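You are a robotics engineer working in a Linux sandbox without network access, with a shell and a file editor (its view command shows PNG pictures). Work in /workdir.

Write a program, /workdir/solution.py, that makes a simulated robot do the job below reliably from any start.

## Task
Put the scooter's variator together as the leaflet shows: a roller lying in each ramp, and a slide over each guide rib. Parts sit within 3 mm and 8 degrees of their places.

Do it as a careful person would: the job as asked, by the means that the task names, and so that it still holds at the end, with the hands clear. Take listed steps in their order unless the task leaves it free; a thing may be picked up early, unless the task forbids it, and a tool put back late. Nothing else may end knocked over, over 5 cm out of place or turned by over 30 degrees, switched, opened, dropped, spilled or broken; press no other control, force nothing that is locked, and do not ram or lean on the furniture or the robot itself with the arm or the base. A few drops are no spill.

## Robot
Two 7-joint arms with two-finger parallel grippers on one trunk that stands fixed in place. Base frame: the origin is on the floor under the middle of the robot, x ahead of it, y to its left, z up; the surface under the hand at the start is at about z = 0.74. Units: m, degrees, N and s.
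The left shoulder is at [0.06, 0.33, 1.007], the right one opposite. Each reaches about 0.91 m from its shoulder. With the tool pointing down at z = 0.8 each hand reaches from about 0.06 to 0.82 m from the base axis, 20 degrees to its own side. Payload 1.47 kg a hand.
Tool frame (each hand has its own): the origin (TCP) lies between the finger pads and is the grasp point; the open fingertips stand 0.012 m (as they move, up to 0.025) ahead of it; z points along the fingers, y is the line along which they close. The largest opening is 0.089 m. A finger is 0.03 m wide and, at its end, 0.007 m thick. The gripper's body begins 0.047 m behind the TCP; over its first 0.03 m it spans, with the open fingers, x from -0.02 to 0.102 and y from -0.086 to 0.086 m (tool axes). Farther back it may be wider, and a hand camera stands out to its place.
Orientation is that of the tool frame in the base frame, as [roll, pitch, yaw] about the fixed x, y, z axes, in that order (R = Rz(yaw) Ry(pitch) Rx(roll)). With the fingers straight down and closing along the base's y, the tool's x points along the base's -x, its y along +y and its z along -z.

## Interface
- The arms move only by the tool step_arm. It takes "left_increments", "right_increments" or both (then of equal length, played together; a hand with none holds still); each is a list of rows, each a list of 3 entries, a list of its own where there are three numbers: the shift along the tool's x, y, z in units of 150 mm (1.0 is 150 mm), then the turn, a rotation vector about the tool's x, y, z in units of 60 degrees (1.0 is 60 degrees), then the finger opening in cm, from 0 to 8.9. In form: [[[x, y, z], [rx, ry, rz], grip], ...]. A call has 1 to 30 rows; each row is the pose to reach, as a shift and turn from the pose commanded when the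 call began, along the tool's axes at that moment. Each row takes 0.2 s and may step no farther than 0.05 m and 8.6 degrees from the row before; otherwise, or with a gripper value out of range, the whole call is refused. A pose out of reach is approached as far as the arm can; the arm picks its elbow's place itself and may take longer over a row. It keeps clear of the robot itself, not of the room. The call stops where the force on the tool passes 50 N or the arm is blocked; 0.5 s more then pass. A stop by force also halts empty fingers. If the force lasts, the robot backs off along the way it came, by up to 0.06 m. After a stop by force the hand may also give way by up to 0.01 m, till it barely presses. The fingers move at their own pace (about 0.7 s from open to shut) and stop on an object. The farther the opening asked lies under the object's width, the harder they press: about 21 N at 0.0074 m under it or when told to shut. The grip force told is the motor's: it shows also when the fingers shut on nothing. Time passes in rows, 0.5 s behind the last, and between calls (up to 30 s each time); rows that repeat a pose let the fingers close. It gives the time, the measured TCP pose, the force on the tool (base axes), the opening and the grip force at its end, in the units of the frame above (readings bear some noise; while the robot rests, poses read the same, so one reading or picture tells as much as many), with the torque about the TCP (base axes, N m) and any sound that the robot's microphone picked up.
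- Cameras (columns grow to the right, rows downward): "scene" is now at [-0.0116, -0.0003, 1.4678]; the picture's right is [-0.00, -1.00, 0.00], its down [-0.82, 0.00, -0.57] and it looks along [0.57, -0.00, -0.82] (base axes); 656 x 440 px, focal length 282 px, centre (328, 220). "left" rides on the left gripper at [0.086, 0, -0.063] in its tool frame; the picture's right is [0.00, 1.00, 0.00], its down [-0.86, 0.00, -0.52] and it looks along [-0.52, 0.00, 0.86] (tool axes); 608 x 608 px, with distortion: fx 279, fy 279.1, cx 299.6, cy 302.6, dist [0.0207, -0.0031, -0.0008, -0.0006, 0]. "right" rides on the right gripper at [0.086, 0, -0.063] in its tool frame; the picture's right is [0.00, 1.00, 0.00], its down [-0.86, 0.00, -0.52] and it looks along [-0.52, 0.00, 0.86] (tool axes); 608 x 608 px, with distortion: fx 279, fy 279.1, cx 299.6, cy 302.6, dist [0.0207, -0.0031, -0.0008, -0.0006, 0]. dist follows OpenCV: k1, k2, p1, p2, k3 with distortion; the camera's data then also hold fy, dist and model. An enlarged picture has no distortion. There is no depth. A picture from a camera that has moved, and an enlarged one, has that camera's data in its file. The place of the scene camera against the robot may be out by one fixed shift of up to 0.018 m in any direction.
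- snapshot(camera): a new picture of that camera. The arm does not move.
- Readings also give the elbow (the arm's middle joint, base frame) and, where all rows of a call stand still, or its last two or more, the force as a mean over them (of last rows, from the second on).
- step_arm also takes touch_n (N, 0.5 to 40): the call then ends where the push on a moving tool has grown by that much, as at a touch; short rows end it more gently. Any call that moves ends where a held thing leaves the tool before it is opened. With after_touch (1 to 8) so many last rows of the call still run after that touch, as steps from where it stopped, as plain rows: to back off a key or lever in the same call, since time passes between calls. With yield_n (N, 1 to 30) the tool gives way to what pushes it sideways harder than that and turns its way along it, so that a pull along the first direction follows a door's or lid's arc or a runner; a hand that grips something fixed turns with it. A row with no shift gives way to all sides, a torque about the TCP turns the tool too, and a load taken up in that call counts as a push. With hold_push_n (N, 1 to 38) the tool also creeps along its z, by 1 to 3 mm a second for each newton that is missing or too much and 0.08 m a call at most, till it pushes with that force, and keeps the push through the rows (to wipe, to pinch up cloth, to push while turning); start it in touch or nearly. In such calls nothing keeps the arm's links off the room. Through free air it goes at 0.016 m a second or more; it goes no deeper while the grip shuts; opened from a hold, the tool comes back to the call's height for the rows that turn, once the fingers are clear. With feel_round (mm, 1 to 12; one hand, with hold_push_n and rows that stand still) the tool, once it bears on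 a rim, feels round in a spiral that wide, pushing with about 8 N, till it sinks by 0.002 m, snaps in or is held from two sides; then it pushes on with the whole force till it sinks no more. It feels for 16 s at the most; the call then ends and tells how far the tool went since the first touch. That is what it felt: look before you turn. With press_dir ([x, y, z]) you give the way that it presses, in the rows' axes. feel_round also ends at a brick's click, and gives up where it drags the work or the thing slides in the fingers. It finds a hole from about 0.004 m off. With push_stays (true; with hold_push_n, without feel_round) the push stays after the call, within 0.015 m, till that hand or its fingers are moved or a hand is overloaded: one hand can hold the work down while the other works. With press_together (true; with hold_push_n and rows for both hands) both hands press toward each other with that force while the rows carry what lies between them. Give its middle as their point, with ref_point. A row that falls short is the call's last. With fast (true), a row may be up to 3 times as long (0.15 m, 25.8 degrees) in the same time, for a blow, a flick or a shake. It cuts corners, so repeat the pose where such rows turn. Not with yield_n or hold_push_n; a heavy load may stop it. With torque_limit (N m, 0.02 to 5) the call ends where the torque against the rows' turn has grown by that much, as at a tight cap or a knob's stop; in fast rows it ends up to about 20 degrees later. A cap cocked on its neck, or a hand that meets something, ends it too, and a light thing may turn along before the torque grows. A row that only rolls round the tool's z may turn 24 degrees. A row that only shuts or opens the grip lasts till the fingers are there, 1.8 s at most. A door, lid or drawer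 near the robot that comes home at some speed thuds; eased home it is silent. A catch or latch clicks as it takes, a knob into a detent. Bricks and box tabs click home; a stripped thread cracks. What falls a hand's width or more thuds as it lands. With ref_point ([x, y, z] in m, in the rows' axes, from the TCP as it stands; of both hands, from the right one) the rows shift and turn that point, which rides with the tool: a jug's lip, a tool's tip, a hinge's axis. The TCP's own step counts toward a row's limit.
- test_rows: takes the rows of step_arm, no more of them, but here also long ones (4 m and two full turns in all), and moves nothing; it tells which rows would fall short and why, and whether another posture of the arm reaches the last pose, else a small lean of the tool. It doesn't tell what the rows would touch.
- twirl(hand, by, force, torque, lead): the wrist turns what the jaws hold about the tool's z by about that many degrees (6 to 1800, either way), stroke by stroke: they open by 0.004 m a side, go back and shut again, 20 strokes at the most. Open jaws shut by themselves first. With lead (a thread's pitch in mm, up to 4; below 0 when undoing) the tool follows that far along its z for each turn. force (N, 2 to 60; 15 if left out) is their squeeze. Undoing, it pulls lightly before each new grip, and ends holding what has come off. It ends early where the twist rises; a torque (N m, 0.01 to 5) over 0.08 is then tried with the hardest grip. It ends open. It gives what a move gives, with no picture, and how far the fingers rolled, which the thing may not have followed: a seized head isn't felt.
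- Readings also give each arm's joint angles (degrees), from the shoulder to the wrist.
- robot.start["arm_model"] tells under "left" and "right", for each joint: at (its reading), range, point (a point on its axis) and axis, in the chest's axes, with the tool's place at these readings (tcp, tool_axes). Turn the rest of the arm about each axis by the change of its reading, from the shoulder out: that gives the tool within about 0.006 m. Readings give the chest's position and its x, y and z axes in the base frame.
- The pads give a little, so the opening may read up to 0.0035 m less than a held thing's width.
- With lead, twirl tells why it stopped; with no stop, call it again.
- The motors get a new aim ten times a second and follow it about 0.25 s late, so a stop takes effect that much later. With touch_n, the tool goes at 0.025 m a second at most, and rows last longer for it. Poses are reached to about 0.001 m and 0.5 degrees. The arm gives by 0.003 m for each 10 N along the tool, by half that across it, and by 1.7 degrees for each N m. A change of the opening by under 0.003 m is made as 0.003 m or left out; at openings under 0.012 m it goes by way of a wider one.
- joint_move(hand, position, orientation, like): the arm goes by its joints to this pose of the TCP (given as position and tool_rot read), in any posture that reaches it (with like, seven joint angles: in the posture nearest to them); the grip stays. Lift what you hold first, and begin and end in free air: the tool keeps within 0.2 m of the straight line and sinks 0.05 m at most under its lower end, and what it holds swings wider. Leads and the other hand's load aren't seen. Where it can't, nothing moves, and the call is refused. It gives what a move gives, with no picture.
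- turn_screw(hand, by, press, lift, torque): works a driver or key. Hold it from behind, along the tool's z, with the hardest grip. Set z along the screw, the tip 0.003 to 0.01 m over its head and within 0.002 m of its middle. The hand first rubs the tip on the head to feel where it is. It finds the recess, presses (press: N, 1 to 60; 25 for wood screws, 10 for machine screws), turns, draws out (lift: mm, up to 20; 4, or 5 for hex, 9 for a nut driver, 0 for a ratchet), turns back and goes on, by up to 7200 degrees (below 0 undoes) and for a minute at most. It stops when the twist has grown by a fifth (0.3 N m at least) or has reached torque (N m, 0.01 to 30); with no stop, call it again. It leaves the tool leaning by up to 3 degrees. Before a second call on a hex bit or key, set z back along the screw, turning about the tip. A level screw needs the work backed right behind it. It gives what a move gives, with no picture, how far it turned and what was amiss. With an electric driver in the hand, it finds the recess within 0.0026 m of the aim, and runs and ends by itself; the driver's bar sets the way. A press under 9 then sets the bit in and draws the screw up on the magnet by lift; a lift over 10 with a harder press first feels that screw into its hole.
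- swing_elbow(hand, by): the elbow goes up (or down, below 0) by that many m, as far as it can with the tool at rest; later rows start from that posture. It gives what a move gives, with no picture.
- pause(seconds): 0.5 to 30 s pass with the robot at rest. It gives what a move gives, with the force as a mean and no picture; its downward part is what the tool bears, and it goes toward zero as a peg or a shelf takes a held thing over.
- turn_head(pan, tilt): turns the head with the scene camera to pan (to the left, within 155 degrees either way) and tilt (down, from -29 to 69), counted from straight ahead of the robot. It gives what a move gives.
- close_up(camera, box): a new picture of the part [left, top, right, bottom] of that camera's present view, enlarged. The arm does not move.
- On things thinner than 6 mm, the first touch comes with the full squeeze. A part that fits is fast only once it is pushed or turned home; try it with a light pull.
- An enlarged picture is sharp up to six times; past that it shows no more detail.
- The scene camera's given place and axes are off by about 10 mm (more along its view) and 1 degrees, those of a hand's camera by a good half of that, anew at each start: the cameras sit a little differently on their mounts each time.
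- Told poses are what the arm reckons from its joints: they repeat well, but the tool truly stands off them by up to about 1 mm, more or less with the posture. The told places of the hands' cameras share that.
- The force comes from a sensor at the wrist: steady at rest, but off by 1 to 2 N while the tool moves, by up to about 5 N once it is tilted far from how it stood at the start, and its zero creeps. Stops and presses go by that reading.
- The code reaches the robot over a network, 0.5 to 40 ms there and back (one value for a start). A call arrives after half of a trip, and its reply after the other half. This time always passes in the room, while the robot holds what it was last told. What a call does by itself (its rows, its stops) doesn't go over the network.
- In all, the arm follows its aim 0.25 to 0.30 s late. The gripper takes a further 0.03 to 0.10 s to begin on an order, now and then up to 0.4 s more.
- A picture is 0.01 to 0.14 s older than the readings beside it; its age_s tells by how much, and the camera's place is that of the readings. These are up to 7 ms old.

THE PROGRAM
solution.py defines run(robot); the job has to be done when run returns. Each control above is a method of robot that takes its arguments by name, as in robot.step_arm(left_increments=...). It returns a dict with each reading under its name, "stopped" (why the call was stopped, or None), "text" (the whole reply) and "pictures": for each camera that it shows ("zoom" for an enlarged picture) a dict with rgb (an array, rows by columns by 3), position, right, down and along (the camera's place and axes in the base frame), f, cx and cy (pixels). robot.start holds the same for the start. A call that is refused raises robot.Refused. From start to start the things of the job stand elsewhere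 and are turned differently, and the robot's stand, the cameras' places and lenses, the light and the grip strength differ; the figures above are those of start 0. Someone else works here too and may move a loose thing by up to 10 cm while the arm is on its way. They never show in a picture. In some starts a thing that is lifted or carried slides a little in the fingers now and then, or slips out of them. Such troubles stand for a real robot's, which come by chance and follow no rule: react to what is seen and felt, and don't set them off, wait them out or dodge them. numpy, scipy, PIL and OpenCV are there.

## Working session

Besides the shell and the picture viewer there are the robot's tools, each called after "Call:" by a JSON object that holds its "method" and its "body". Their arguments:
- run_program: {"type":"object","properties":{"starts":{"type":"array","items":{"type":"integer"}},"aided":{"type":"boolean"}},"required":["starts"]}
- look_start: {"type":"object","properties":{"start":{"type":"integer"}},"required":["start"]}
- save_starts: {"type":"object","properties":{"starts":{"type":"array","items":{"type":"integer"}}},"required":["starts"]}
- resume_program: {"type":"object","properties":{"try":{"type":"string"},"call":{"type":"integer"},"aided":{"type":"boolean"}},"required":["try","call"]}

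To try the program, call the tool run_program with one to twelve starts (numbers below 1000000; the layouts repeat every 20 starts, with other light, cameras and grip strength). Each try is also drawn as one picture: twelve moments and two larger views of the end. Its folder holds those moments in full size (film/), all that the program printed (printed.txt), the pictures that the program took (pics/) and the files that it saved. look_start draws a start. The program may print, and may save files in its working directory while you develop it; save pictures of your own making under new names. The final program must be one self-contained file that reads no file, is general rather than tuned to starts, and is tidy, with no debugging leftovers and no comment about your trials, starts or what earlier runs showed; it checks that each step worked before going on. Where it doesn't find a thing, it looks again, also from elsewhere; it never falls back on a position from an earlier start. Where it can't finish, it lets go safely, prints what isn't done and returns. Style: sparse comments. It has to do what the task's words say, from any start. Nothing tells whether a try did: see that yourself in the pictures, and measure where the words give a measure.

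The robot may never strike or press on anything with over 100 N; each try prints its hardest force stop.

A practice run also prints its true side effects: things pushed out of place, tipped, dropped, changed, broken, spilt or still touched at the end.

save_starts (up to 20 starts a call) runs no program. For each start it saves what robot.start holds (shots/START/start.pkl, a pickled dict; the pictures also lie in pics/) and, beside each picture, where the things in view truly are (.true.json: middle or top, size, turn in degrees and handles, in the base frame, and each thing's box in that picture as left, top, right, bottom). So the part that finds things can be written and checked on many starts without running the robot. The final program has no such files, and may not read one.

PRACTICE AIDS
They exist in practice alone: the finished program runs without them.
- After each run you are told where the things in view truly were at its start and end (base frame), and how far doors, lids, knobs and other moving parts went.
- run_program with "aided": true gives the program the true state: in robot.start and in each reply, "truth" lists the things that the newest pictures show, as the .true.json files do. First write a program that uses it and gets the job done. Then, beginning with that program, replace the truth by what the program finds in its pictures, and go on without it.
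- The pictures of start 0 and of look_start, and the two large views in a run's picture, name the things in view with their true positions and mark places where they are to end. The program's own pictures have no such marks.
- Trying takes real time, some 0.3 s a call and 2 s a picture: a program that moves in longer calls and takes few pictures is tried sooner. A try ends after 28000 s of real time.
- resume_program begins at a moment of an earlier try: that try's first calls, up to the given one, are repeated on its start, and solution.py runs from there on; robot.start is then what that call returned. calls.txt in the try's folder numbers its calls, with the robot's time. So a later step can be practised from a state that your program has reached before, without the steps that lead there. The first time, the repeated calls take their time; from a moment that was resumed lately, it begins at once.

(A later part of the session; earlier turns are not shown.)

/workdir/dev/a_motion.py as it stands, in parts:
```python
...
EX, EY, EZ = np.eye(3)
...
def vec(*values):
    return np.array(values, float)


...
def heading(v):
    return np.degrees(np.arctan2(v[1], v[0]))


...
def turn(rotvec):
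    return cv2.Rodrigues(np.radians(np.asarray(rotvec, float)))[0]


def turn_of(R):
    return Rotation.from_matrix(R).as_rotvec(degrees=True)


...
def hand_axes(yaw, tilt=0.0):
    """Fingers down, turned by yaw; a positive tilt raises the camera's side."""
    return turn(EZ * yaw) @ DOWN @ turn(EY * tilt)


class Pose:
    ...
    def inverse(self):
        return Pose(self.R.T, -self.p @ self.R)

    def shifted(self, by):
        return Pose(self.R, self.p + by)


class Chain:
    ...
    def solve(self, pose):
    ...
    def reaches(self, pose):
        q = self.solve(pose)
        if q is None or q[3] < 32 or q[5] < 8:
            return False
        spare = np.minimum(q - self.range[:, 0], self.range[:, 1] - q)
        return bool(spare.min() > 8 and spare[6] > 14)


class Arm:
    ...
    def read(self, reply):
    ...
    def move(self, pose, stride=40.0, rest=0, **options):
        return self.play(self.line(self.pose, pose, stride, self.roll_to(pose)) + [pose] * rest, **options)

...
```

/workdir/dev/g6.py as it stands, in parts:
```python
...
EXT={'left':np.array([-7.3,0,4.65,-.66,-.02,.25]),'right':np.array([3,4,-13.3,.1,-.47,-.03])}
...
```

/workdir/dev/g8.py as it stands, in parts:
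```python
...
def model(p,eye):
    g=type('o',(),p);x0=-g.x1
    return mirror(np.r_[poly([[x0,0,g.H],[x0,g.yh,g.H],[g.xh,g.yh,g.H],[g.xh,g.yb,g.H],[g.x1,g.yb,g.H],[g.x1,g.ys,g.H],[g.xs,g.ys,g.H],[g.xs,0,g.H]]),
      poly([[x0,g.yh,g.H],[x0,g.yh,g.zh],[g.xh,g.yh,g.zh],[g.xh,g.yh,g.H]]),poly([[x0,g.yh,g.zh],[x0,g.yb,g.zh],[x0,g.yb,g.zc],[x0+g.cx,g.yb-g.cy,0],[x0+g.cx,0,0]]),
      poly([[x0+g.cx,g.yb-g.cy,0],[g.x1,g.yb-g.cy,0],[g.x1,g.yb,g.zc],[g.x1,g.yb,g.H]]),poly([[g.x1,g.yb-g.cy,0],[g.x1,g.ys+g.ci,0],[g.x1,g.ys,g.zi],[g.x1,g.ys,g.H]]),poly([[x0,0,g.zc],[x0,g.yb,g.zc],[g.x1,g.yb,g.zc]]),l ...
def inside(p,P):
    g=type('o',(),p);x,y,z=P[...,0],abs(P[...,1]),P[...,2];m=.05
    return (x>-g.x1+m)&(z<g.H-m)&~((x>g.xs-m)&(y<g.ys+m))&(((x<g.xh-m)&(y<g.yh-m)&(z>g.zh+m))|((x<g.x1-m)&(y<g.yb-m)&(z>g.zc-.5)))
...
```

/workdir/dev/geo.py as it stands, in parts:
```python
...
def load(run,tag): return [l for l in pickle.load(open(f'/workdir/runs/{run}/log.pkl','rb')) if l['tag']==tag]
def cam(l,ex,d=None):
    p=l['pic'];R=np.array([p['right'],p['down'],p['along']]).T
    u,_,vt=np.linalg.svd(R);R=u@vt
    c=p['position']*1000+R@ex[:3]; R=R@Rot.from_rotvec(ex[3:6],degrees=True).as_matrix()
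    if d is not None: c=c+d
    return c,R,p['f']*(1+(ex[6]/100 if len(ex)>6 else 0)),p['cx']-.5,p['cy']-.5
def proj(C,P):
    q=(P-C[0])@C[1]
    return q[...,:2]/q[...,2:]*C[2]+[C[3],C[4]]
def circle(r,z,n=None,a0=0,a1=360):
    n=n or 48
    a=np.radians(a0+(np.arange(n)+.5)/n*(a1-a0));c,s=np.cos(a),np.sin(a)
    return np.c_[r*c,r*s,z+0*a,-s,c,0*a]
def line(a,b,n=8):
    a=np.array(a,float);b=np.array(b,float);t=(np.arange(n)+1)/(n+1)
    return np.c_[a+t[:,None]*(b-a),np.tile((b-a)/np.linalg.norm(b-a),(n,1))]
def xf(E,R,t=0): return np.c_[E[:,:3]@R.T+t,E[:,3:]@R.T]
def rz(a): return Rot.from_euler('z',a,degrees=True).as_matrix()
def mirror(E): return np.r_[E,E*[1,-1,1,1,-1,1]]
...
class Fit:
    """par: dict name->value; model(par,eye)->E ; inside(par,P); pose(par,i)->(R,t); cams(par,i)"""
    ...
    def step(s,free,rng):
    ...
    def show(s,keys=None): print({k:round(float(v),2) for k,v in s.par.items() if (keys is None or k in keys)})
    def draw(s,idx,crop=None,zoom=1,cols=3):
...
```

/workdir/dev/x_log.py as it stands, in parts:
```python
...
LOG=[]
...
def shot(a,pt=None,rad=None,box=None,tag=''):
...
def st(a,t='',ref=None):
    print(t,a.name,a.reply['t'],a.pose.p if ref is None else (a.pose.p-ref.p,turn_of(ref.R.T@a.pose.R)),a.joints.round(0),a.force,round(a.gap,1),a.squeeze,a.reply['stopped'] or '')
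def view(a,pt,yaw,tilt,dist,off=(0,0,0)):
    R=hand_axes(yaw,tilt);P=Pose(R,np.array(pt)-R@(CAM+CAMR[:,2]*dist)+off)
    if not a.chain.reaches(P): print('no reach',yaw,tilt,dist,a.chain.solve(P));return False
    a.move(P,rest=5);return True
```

View /tmp/m.png

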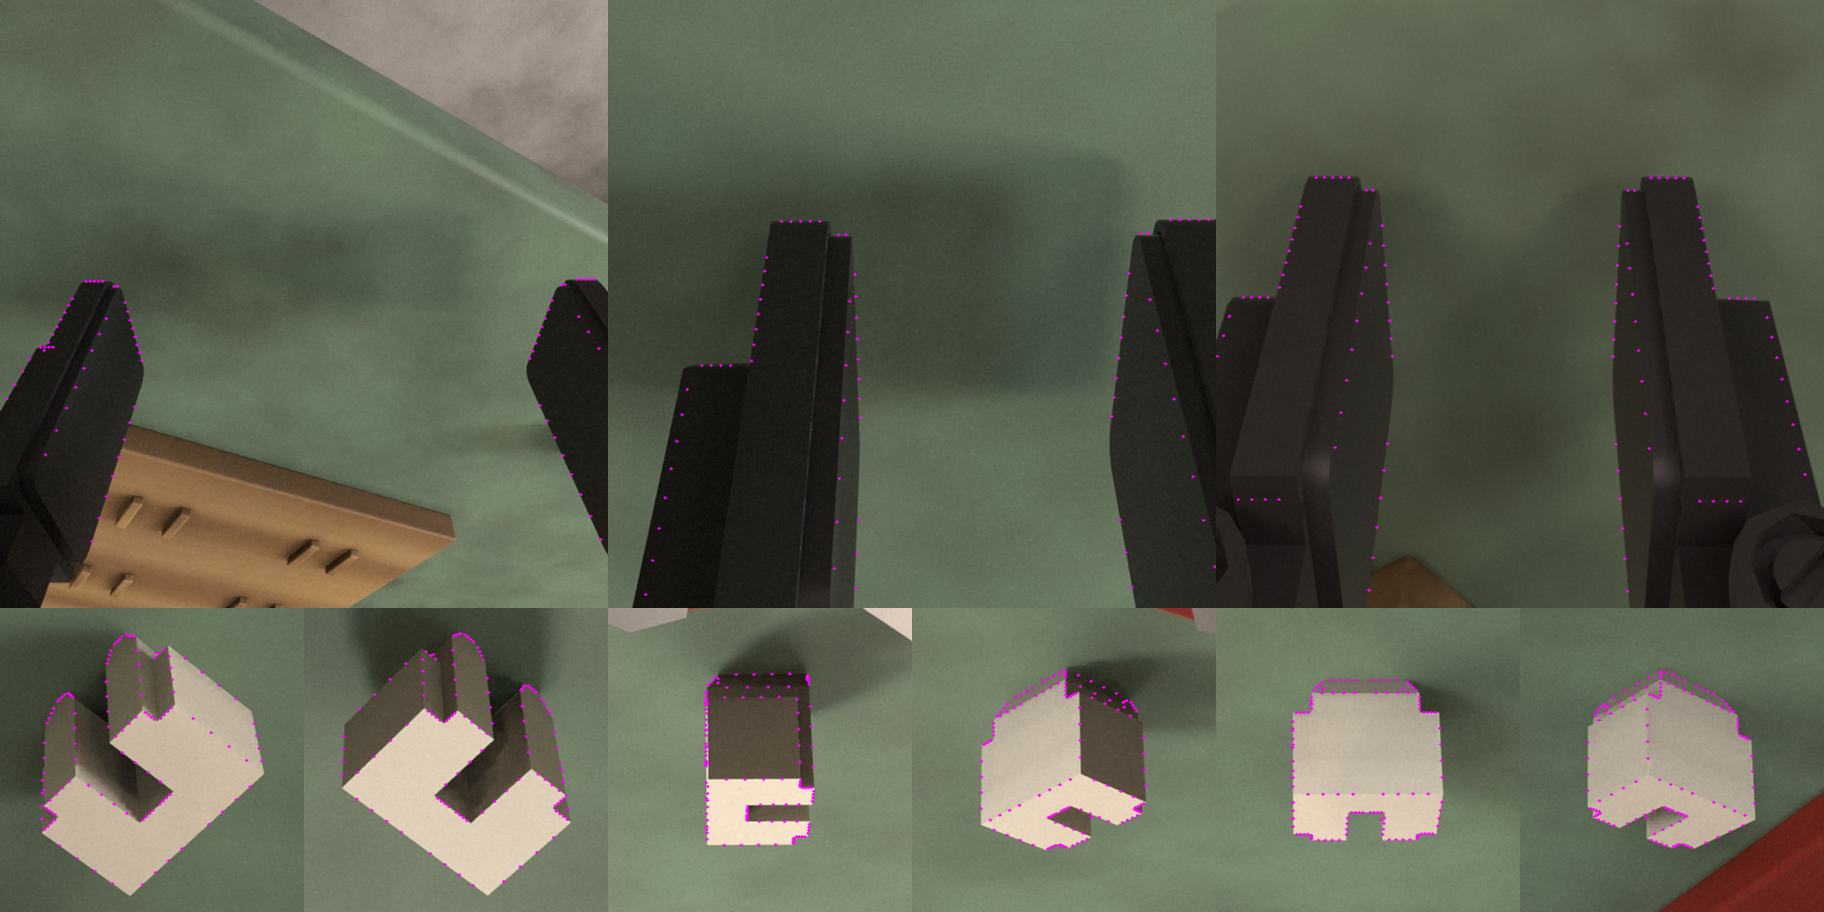

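```bash
cd /workdir/dev; cat > g9.py <<'E'
from geo import *
from g6 import EXT
import io,contextlib
def poly(pts,n=4): return np.concatenate([line(a,b,n) for a,b in zip(pts[:-1],pts[1:])])
def sil(r,z0,z1,eye,n=8):
    a=np.degrees(np.arctan2(eye[1],eye[0]));b=np.degrees(np.arccos(min(1,r/np.hypot(*eye[:2]))))
    return np.concatenate([xf(line([r,0,z0],[r,0,z1],n),rz(a+s*b)) for s in(-1,1)])
def go(V,par,model,inside,idx,crop):
    for i in range(len(V)):
        for k in range(3): par[f'd_{i}.{k}']=0
    F=Fit(V,par,lambda p,e:model(type('o',(),p),e),lambda p,P:inside(type('o',(),p),np.hypot(P[...,0],P[...,1]),P[...,2]),lambda p,i:(Rot.from_euler('ZYX',[p['yaw'],p['b'],p['a']],degrees=True).as_matrix(),np.array([p['x'],p['y'],p['z']])),lambda p,i:cam(V[i],EXT[V[i]['hand']],np.array([p[f'd_{i}.{k}'] for k in range(3)])),dict(d=.3))
    o=io.StringIO()
    with contextlib.redirect_stdout(o):
        for r in (25,20,20,12,12,8): F.step([k for k in par if k in('x','y','z','yaw','a','b') or k[:2]=='d_'],r)
        for r in (8,6,4,3,2,2): F.step(list(par),r)
    print(o.getvalue().split('\n')[-2]);F.show([k for k in par if k[:2]!='d_']);F.draw(idx,crop=crop,cols=len(idx));return cv2.imread('/tmp/m.png')
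def plate(g,eye):
    E=[circle(g.rb,g.zb),circle(g.rb2,g.zb2),circle(g.rh,g.zb),circle(g.rh2,g.zb3),circle(g.rb2,0),sil(g.rb2,1,g.zb2,eye)]
    for k in range(3):
        for z in(0,-g.t): E.append(xf(np.r_[circle(g.R,z,24,10,110),mirror(poly([[g.rn,0,z],[g.rn,g.yn,z],[45,g.yn2,z]]))],rz(120*k)))
    return np.concatenate(E)
a=go(load('004_start0','P')[:4],dict(x=613.5,y=-153,z=754,yaw=24,a=0,b=13,R=46,t=3,rn=33.6,yn=6.8,yn2=6.8,rb=13.3,zb=11,rb2=14.2,zb2=10,rh=8.6,rh2=7.5,zb3=10),plate,lambda g,r,z:((r<33)&(z<-.1)&(z>-g.t))|((r<g.R-.2)&(z<-.1)&(z>-g.t+.1))|((r<g.rb2-.1)&(r>g.rh2+.1)&(z<g.zb2)&(z>0)),[0,1,3],520)
b=go(load('004_start0','V')[:4],dict(x=336,y=-249,z=778,yaw=0,a=0,b=0,R=11.8,r1=10.8,r2=8.5,r3=7.4,c1=1,c2=1,L=37),lambda g,e:np.r_[circle(g.R,-g.c1),circle(g.r1,0),circle(g.r2,0),circle(g.r3,-g.c2),circle(g.R,-g.L),sil(g.R,-36,-2,e)],lambda g,r,z:(r<g.R-.1)&(r>g.r3+.1)&(z<-1)&(z>-38),[0,2],390)
c=go(load('005_start0','R')[:5],dict(x=351,y=247,z=749,yaw=28,a=90,b=0,R=9,r1=8,r2=6.2,r3=2.5,h=7,h1=6,h2=6.7),lambda g,e:np.concatenate([np.r_[circle(g.R,s*g.h1),circle(g.r1,s*g.h),circle(g.r2,s*g.h),circle(g.r3,s*g.h2)] for s in(1,-1)]+[sil(g.R,-6,6,e)]),lambda g,r,z:(r<g.R-.05)&(abs(z)<g.h-.05)&(r+abs(z)<g.R+g.h1-.1)&~((r<g.r2)&(abs(z)>g.h2-.05)),[2,3],390)
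cv2.imwrite('/tmp/m.png',np.vstack([a,np.hstack([b,c])]))
# bird's-eye views
def bird(l,c,yaw,z,w,h,s):
    u,v=np.meshgrid((np.arange(w*s)-w*s/2)/s,-(np.arange(h*s)-h*s/2)/s)
    P=np.dstack([u,v,0*u])@rz(yaw).T+[c[0],c[1],740+z];q=proj(cam(l,EXT[l['hand']]),P).astype('f4')
    im=cv2.remap(l['pic']['rgb'][...,::-1],q[...,0],q[...,1],cv2.INTER_CUBIC)
    for k in range(-140,141,10):
        cv2.line(im,(int(w*s/2+k*s),0),(int(w*s/2+k*s),14 if k%50==0 else 6),(0,255,255));cv2.line(im,(0,int(h*s/2+k*s)),(14 if k%50==0 else 6,int(h*s/2+k*s)),(0,255,255))
    return im
cv2.imwrite('/tmp/m2.png',np.hstack([bird(load('005_start0','B1')[0],(520,168),-89,11,180,260,3),bird(load('005_start0','B2')[0],(498,-236),-84,16,180,260,3),bird(load('003_start0','H')[7],(537,-35),-90,12,200,260,3)]))
V=load('003_start0','H');ex=EXT['left']
def tri(o):
    r=least_squares(lambda x:np.concatenate([proj(cam(V[i],ex),x)-uv for i,uv in o.items()]),[537,-35,770]);return r.x-[537,-35.4,740],abs(r.fun).max().round(1)
print('bolt',tri({0:(564,426),2:(128,450),7:(101,559)}),'clampbolt',tri({0:(70,286),7:(333,27),9:(66,280)}),'corner',tri({0:(590,443),2:(101,464),7:(67,591)}))
print('clamp in',tri({0:(117,238),2:(378,54),7:(367,77)}),'out',tri({0:(20,240),9:(10,241)}))
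E
python3 g9.py
```

```text
[ 86.37   0.16 -62.85] [-517.23    0.    855.85]
rng 2 n 1470 med 0.158 in1 0.94
{'x': 612.82, 'y': -151.66, 'z': 754.48, 'yaw': 24.19, 'a': 6.46, 'b': 11.6, 'R': 45.91, 't': 3.02, 'rn': 33.51, 'yn': 6.71, 'yn2': 6.74, 'rb': 13.11, 'zb': 11.0, 'rb2': 13.94, 'zb2': 10.07, 'rh': 8.1, 'rh2': 7.26, 'zb3': 10.07}
rng 2 n 860 med 0.176 in1 0.97
{'x': 336.45, 'y': -248.83, 'z': 778.6, 'yaw': -0.0, 'a': 0.06, 'b': -0.06, 'R': 11.99, 'r1': 11.0, 'r2': 8.33, 'r3': 7.31, 'c1': 1.07, 'c2': 1.1, 'L': 37.44}
rng 2 n 960 med 0.148 in1 0.96
{'x': 351.15, 'y': 246.99, 'z': 748.93, 'yaw': 27.87, 'a': 89.86, 'b': 0.0, 'R': 8.96, 'r1': 7.96, 'r2': 5.95, 'r3': 2.4, 'h': 7.02, 'h1': 6.02, 'h2': 6.63}
bolt (array([63.42, 73.49, 12.71]), np.float64(0.6)) clampbolt (array([  0.02, -65.09,  33.94]), np.float64(1.7)) corner (array([74.63, 84.67,  7.46]), np.float64(1.0))
clamp in (array([ -9.31, -53.92,  27.25]), np.float64(4.2)) out (array([-10.93, -76.08,  30.28]), np.float64(0.4))
```

View /tmp/m.png

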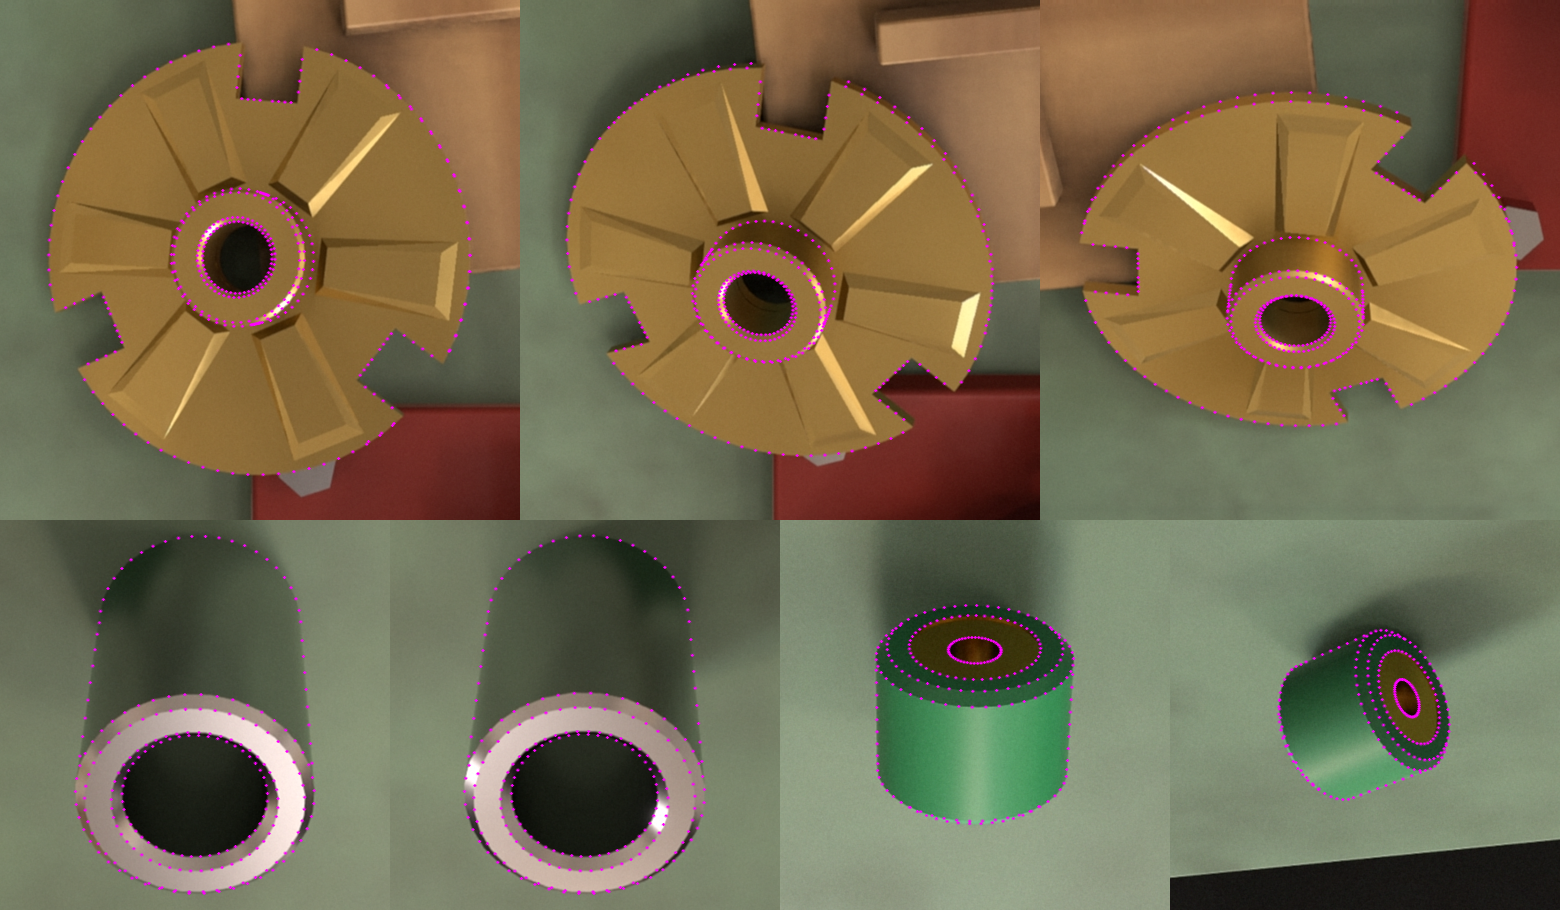

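View /tmp/m2.png

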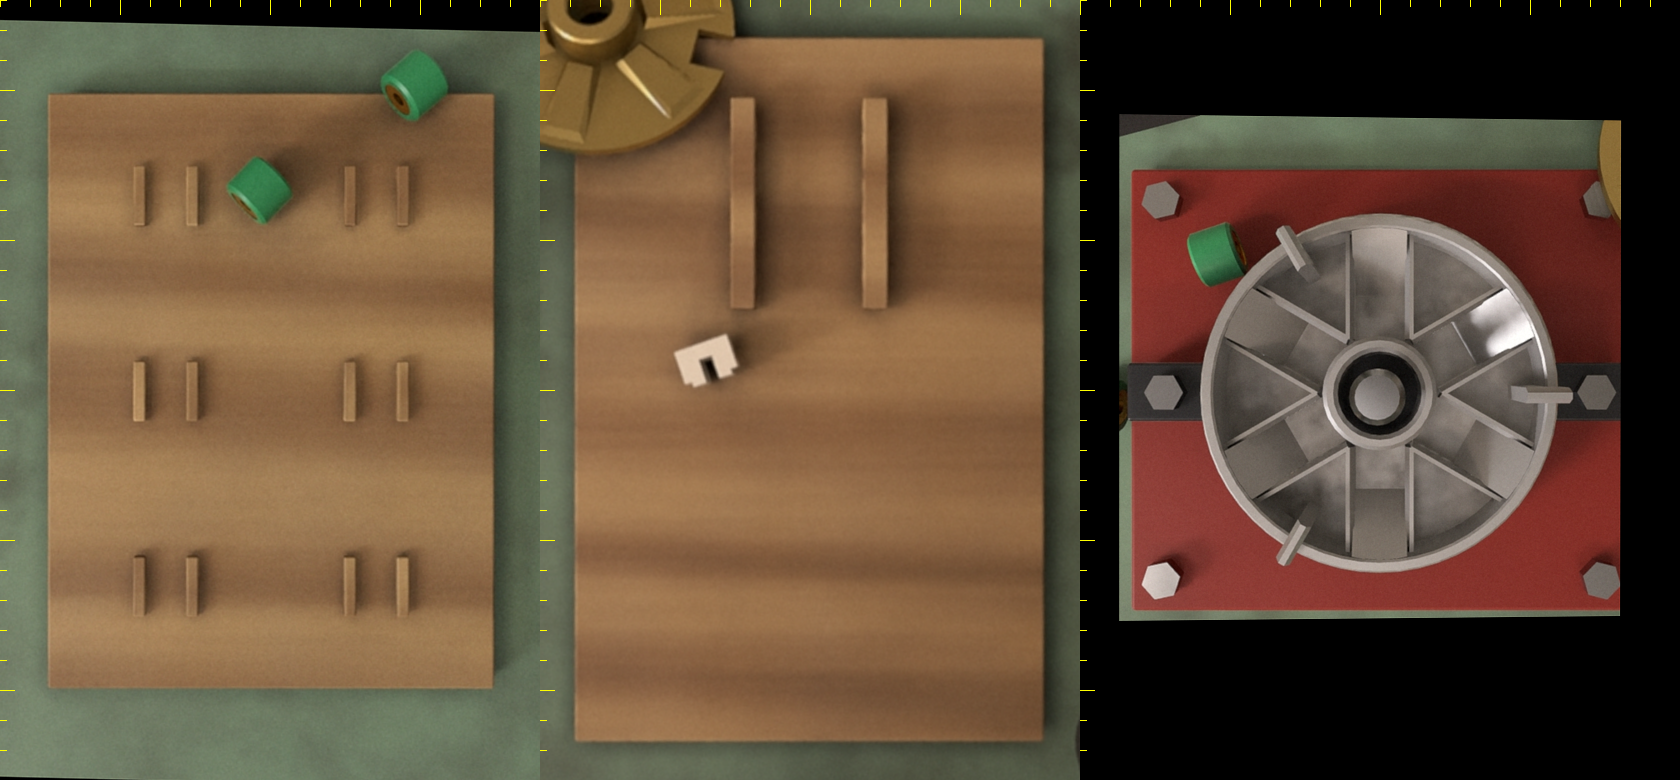

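```bash
cd /workdir
cat > dev/e4.py <<'E'
MOUNT=Pose(np.array([[0,1,0],[-.85585,0,-.51723],[-.51723,0,.85585]]).T,[86.3,0,-62.85])
def campose(a):
    p=a.robot.snapshot(camera=a.name)['pictures'][a.name]
    R=Rotation.from_matrix(np.array([p['right'],p['down'],p['along']]).T).as_matrix()
    return Pose(R,p['position']*1000)@MOUNT.inverse()
def run(robot):
    L=Arm(robot,'left');A=Arm(robot,'right')
    L.move(Pose(hand_axes(20),[350,420,1020]))
    A.pose=campose(A)
    for P,stride,rest in ((Pose(hand_axes(-30),[450,-130,900]),40,0),(Pose(hand_axes(-120),[537,-35,880]),40,2),(Pose(hand_axes(-120),[537,-35,860]),5,0),(Pose(hand_axes(-120),[537.5,-35,860]),5,0),(Pose(hand_axes(-120),[537.5,-34.5,860]),5,0),(Pose(hand_axes(-120),[537,-35,860]),5,0),(Pose(hand_axes(-220),[400,-235,860]),40,2),(Pose(hand_axes(-220),[400,-235,830]),5,0),(Pose(hand_axes(-60),[600,-35,860]),40,2)):
        A.move(P,stride,rest);m=A.pose;c=campose(A);A.read(robot.pause(seconds=.5));c2=campose(A);A.pose=P
        print('read',m.p-P.p,'cam',c.p-P.p,turn_of(c.R@P.R.T),'later',c2.p-P.p,turn_of(c2.R@P.R.T))
    A.move(Pose(hand_axes(-90),[330,-100,1050]))
    for roll,g in ((35,18),(35,50),(125,18)):
        P=Pose(hand_axes(-90,90)@turn(EZ*roll),[300,30,1020]);print(A.chain.solve(P));A.opening=g
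        if A.chain.reaches(P):
            A.move(P,rest=4);st(A,'',P)
            for box in ([268,180,388,260],[270,110,600,330]):
                r=robot.close_up(camera='scene',box=box)
                LOG.append(dict(pic=r['pictures']['zoom'],p=A.pose.p,R=A.pose.R,gap=A.gap,tag='G'))
    pickle.dump(LOG,open('log.pkl','wb'))
E
cat dev/a_motion.py dev/x_log.py dev/e4.py > solution.py
cd dev; python3 - <<'E'
exec(open('a_motion.py').read())
import pickle
class R: start=pickle.load(open('../shots/0/start.pkl','rb'))
a=Arm(R,'right');np.set_printoptions(suppress=True,precision=2)
for roll in (35,-35,55,125):
    P=Pose(hand_axes(-90,90)@turn(EZ*roll),[300,30,1020]);print(roll,P.R.T@[.567,0,-.824],a.chain.solve(P))
E
sed -i 's/((35,18),(35,50),(125,18))/((-35,18),(-35,50),(55,18))/' e4.py; cd ..; cat dev/a_motion.py dev/x_log.py dev/e4.py > solution.py
```

```text
35 [-0.35  0.94  0.  ] [  29.88  -19.47    0.    160.68  114.15   71.8  -110.13]
-35 [-1.   -0.01  0.  ] [ 29.88 -19.47   0.   160.68 114.15  71.8  179.87]
55 [-0.01  1.    0.  ] [ 29.88 -19.47   0.   160.68 114.15  71.8  -90.13]
125 [0.94 0.35 0.  ] [ 29.88 -19.47   0.   160.68 114.15  71.8  -20.13]
```

```bash
cd /workdir; sed -i 's/((-35,18),(-35,50),(55,18))/((55,18),(145,18),(145,50))/' dev/e4.py; cat dev/a_motion.py dev/x_log.py dev/e4.py > solution.py
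```

```text
(no output)
```

Call:
{"method": "run_program", "body": {"starts": [0]}}

```text
start 0: the program ran to its end; ended at 41 s after 48 calls; force stops 0; side effects: none; picture: runs/006_start0/film.png
truly, at the start (base frame, m): green roller middle [0.532, 0.06, 0.749], turned -6.0 degrees; green roller middle [0.669, 0.274, 0.749], turned -115.0 degrees; green roller middle [0.585, 0.173, 0.758], turned 47.0 degrees; green roller middle [0.619, 0.124, 0.758], turned 41.0 degrees; green roller middle [0.581, 0.018, 0.757], turned -161.0 degrees; green roller middle [0.351, 0.247, 0.749], turned 28.0 degrees; steel sleeve middle [0.336, -0.249, 0.759], turned 44.0 degrees; ramp plate middle [0.613, -0.153, 0.757], turned 24.0 degrees; white slide middle [0.42, -0.067, 0.748], turned 49.0 degrees; white slide middle [0.431, 0.034, 0.748], turned -103.0 degrees; white slide middle [0.504, -0.203, 0.757], turned -155.0 degrees; roller board middle [0.52, 0.168, 0.746], turned -89.0 degrees; slide board middle [0.498, -0.236, 0.748], turned -84.0 degrees; orange plug middle [0.529, -0.418, 0.746], turned -90.0 degrees; orange lead middle [0.419, -0.442, 0.742]; orange plug middle [0.529, -0.466, 0.746], turned -90.0 degrees
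truly, at the end (base frame, m): green roller middle [0.532, 0.06, 0.749], turned -6.0 degrees; green roller middle [0.669, 0.274, 0.749], turned -115.0 degrees; green roller middle [0.585, 0.173, 0.758], turned 47.0 degrees; green roller middle [0.619, 0.124, 0.758], turned 41.0 degrees; green roller middle [0.581, 0.018, 0.757], turned -161.0 degrees; green roller middle [0.351, 0.247, 0.749], turned 28.0 degrees; steel sleeve middle [0.336, -0.249, 0.759], turned 44.0 degrees; ramp plate middle [0.613, -0.153, 0.757], turned 24.0 degrees; white slide middle [0.42, -0.067, 0.748], turned 49.0 degrees; white slide middle [0.431, 0.034, 0.748], turned -103.0 degrees; white slide middle [0.504, -0.203, 0.757], turned -155.0 degrees; perished brown damper middle [0.417, 0.505, 0.753], turned -20.0 degrees; yellow scrap tray middle [0.577, 0.455, 0.757], turned -90.0 degrees; black damper middle [0.537, 0.667, 0.815], turned -90.0 degrees; dust cover middle [0.537, 0.705, 0.867], turned -90.0 degrees; roller board middle [0.52, 0.168, 0.746], turned -89.0 degrees
read [ 0.2 -0.7  0.4] cam [ 0.2  -0.54  0.15] [-0.11  0.06  0.17] later [-0.12  0.05  0.02] [ 0.05 -0.08 -0.19]
read [-0.2 -0.4 -0.5] cam [-0.37  0.1  -0.81] [0.23 0.05 0.03] later [-0.43 -0.02 -0.72] [0.24 0.05 0.06]
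read [-0.3 -1.1  0.1] cam [-0.48 -0.54 -0.26] [0.22 0.09 0.06] later [-0.55 -0.41 -0.02] [0.24 0.06 0.06]
read [-0.9 -1.   0.3] cam [-1.05 -0.42 -0.  ] [0.24 0.07 0.06] later [-1.05 -0.42 -0.01] [0.24 0.07 0.06]
read [ 0.1 -0.3  0.2] cam [ 0.04 -0.02 -0.2 ] [0.23 0.07 0.05] later [ 0.05 -0.01 -0.12] [0.24 0.06 0.05]
read [-0.4 -0.7  0.4] cam [-0.34 -0.63  0.09] [0.22 0.05 0.05] later [-0.25 -0.63  0.1 ] [0.23 0.06 0.05]
read [-0.1 -0.3  0.2] cam [-0.37  0.14  0.05] [ 0.02 -0.19 -0.04] later [-0.31  0.29  0.06] [ 0.03 -0.19  0.01]
read [-0.6 -0.4  0.3] cam [-0.71 -0.29 -0.12] [ 0.03 -0.17 -0.01] later [-0.7  -0.22  0.04] [ 0.02 -0.2   0.01]
read [-0.5 -0.8 -0.4] cam [-0.88 -0.61 -0.53] [-0.21  0.07 -0.19] later [-0.91 -0.63 -0.53] [-0.2   0.06 -0.22]
[ 29.88 -19.47   0.   160.68 114.15  71.8  -90.13]
 right 36.3 (array([0.2, 0.2, 0.1]), array([-0.06,  0.08, -0.1 ])) [117. -91. -83. 168.  16. -16. -44.] [-0.5 -0.8 -0.4] 18.0 0.3 
[ 29.88 -19.47   0.   160.68 114.15  71.8   -0.13]
 right 39.9 (array([ 0.3, -0.1,  0.4]), array([-0.06, -0.11,  0.  ])) [121. -99. -74. 163.  55. -19.  12.] [-0.2 -0.4 -0.5] 18.0 0.0 
[ 29.88 -19.47   0.   160.68 114.15  71.8   -0.13]
 right 41.5 (array([ 0.2, -0.2, -0.4]), array([-0.06, -0.11,  0.  ])) [121. -99. -74. 163.  55. -19.  12.] [-0.7 -0.5 -0.6] 50.0 0.1
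```

```bash
cd /workdir/dev; python3 - <<'E'
from geo import *
V=load('006_start0','G');ims=[]
for i,l in enumerate(V):
    C=cam(l,np.zeros(6));s=6 if i%2==0 else 1.6
    u,v=np.meshgrid((np.arange(600)-(90 if i%2==0 else 40))/s,(np.arange(400)-200)/s)
    P=np.dstack([v,0*u-22*(i==0),25-u] if i<2 else [0*u,v,25-u])@l['R'].T+l['p'];q=proj(C,P).astype('f4')
    im=cv2.remap(np.clip((l['pic']['rgb'][...,::-1]/255.)**.55*300,0,255).astype('u1'),q[...,0],q[...,1],cv2.INTER_CUBIC)
    for k in range(0,600,60 if i%2==0 else 80): cv2.line(im,(k,0),(k,10),(0,255,255));cv2.line(im,(0,k),(10,k),(0,255,255))
    ims.append(im)
cv2.imwrite('/tmp/m.png',np.vstack([np.hstack(ims[0::2]),np.hstack(ims[1::2])]))
E
```

```text
(no output)
```

View /tmp/m.png

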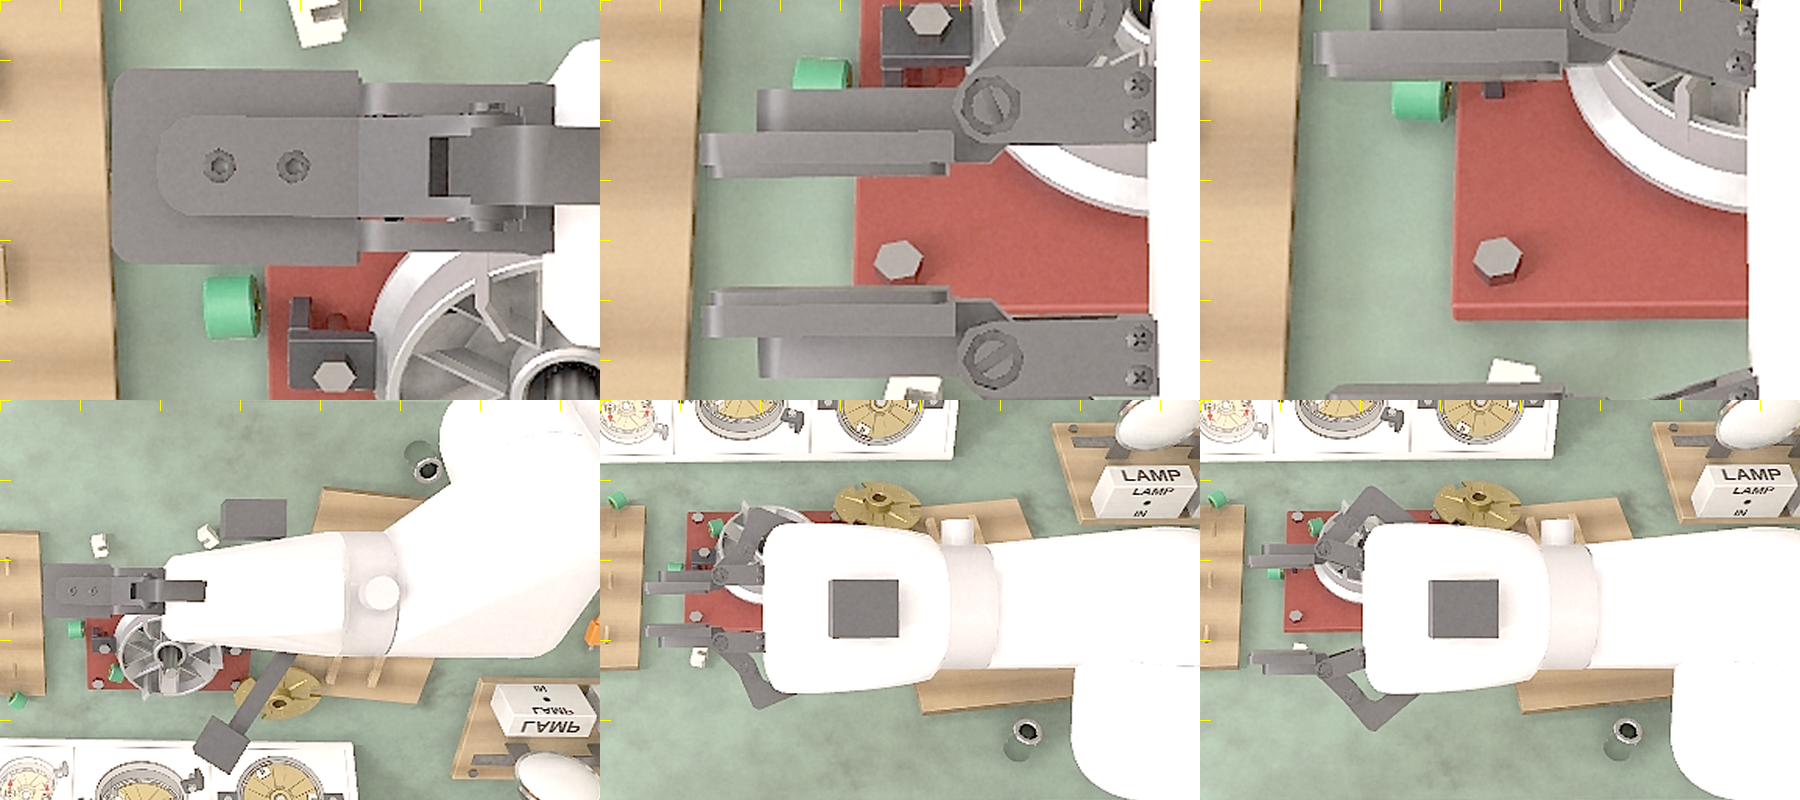

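```bash
cd /workdir
cat > dev/e5.py <<'E'
def sc(robot,box,tag):
    r=robot.close_up(camera='scene',box=box) if box else robot.snapshot(camera='scene')
    p=r['pictures']['zoom' if box else 'scene'];LOG.append(dict(pic=p,tag=tag,truth=r['truth'],box=box));return p,r['truth']
def pr(p,P):
    q=(P-p['position']*1000)@np.array([p['right'],p['down'],p['along']]).T
    return q[...,:2]/q[...,2:]*p['f']+[p['cx'],p['cy']]
def run(robot):
    L=Arm(robot,'left');A=Arm(robot,'right')
    park={L:Pose(hand_axes(60),[290,560,1060]),A:Pose(hand_axes(-60),[290,-560,1060])}
    for a in park: a.move(park[a]);st(a)
    robot.turn_head(pan=0,tilt=54)
    p,truth=sc(robot,None,'wide')
    X,Y=np.meshgrid(np.arange(150,1000,3),np.arange(-700,700,3));uv=pr(p,np.dstack([X,Y,0*X+748])).astype('f4')
    im=cv2.remap(p['rgb'],uv[...,0],uv[...,1],cv2.INTER_LINEAR).astype(float)
    m=((im[...,0]>2*im[...,1])&(im[...,0]>45)).astype('u1');m=cv2.morphologyEx(cv2.morphologyEx(m,cv2.MORPH_OPEN,np.ones((3,3))),cv2.MORPH_CLOSE,np.ones((19,19)))
    rs=[cv2.minAreaRect(c) for c in cv2.findContours(m,cv2.RETR_EXTERNAL,cv2.CHAIN_APPROX_SIMPLE)[0]]
    r=min(rs,key=lambda r:abs(max(r[1])*3-170)+abs(min(r[1])*3-150)+abs(r[0][1]*3-700)/5)
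    H=vec(150+3*r[0][0],-700+3*r[0][1],780);print(H)
    def box(P): 
        q=pr(p,P);return [int(v) for v in np.r_[q.min(0),q.max(0)]]
    sc(robot,box(H+np.array([[x,y,-30] for x in(-120,120) for y in (-120,120)])),'base')
    for x0,x1 in ((170,520),(470,900)):
        for y0,y1 in ((-500,30),(-30,500)):
            sc(robot,box(np.array([[x,H[1]+y,750] for x in(x0,x1) for y in (y0,y1)])),'tile')
    rng=np.random.default_rng(int(H[0]*100))
    parts=[t for t in truth if t['name'] in('green roller','white slide','steel sleeve','ramp plate')]
    for a,sg in ((L,1),(A,-1)):
        P=Pose(hand_axes(30*sg),H+[-200,170*sg,150])
        for g in (70,18):
            a.opening=g;a.move(P,rest=3);shot(a,box=[100,190,500,590] if g>30 else [200,290,400,490],tag='F')
        a.opening=89
        hd=heading(H-a.chain.shoulder)
        for yaw,tilt in ((hd+sg*60,0),(hd+sg*90,0),(hd+sg*130,15),(hd+sg*160,20)):
            if view(a,H,yaw,tilt,230): st(a);shot(a,H,100,tag='H');break
        n=0
        for t in parts:
            c=np.array(t['centre'])*1000
            if (c[1]>H[1]/2)!=(sg>0): continue
            if t['name']=='green roller':
                n+=1
                if n>3 and not t['tilt']: continue
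            c=c+rng.normal(0,3,3);hd=heading(c-a.chain.shoulder)
            for yaw,tilt in ((hd+sg*rng.uniform(30,90),0),(hd+sg*130,15),(hd+sg*160,30)):
                if c[0]>770: break
                if view(a,c,yaw,tilt,230): shot(a,c,{'ramp plate':70,'steel sleeve':45}.get(t['name'],35),tag='P');LOG[-1]['part']=t;break
        a.move(a.pose.shifted(EZ*60));a.move(park[a])
    pickle.dump(LOG,open('log.pkl','wb'))
E
cat dev/a_motion.py dev/x_log.py dev/e5.py | sed 's/^def st(a.*/&\n    return/' > solution.py
```

```text
(no output)
```

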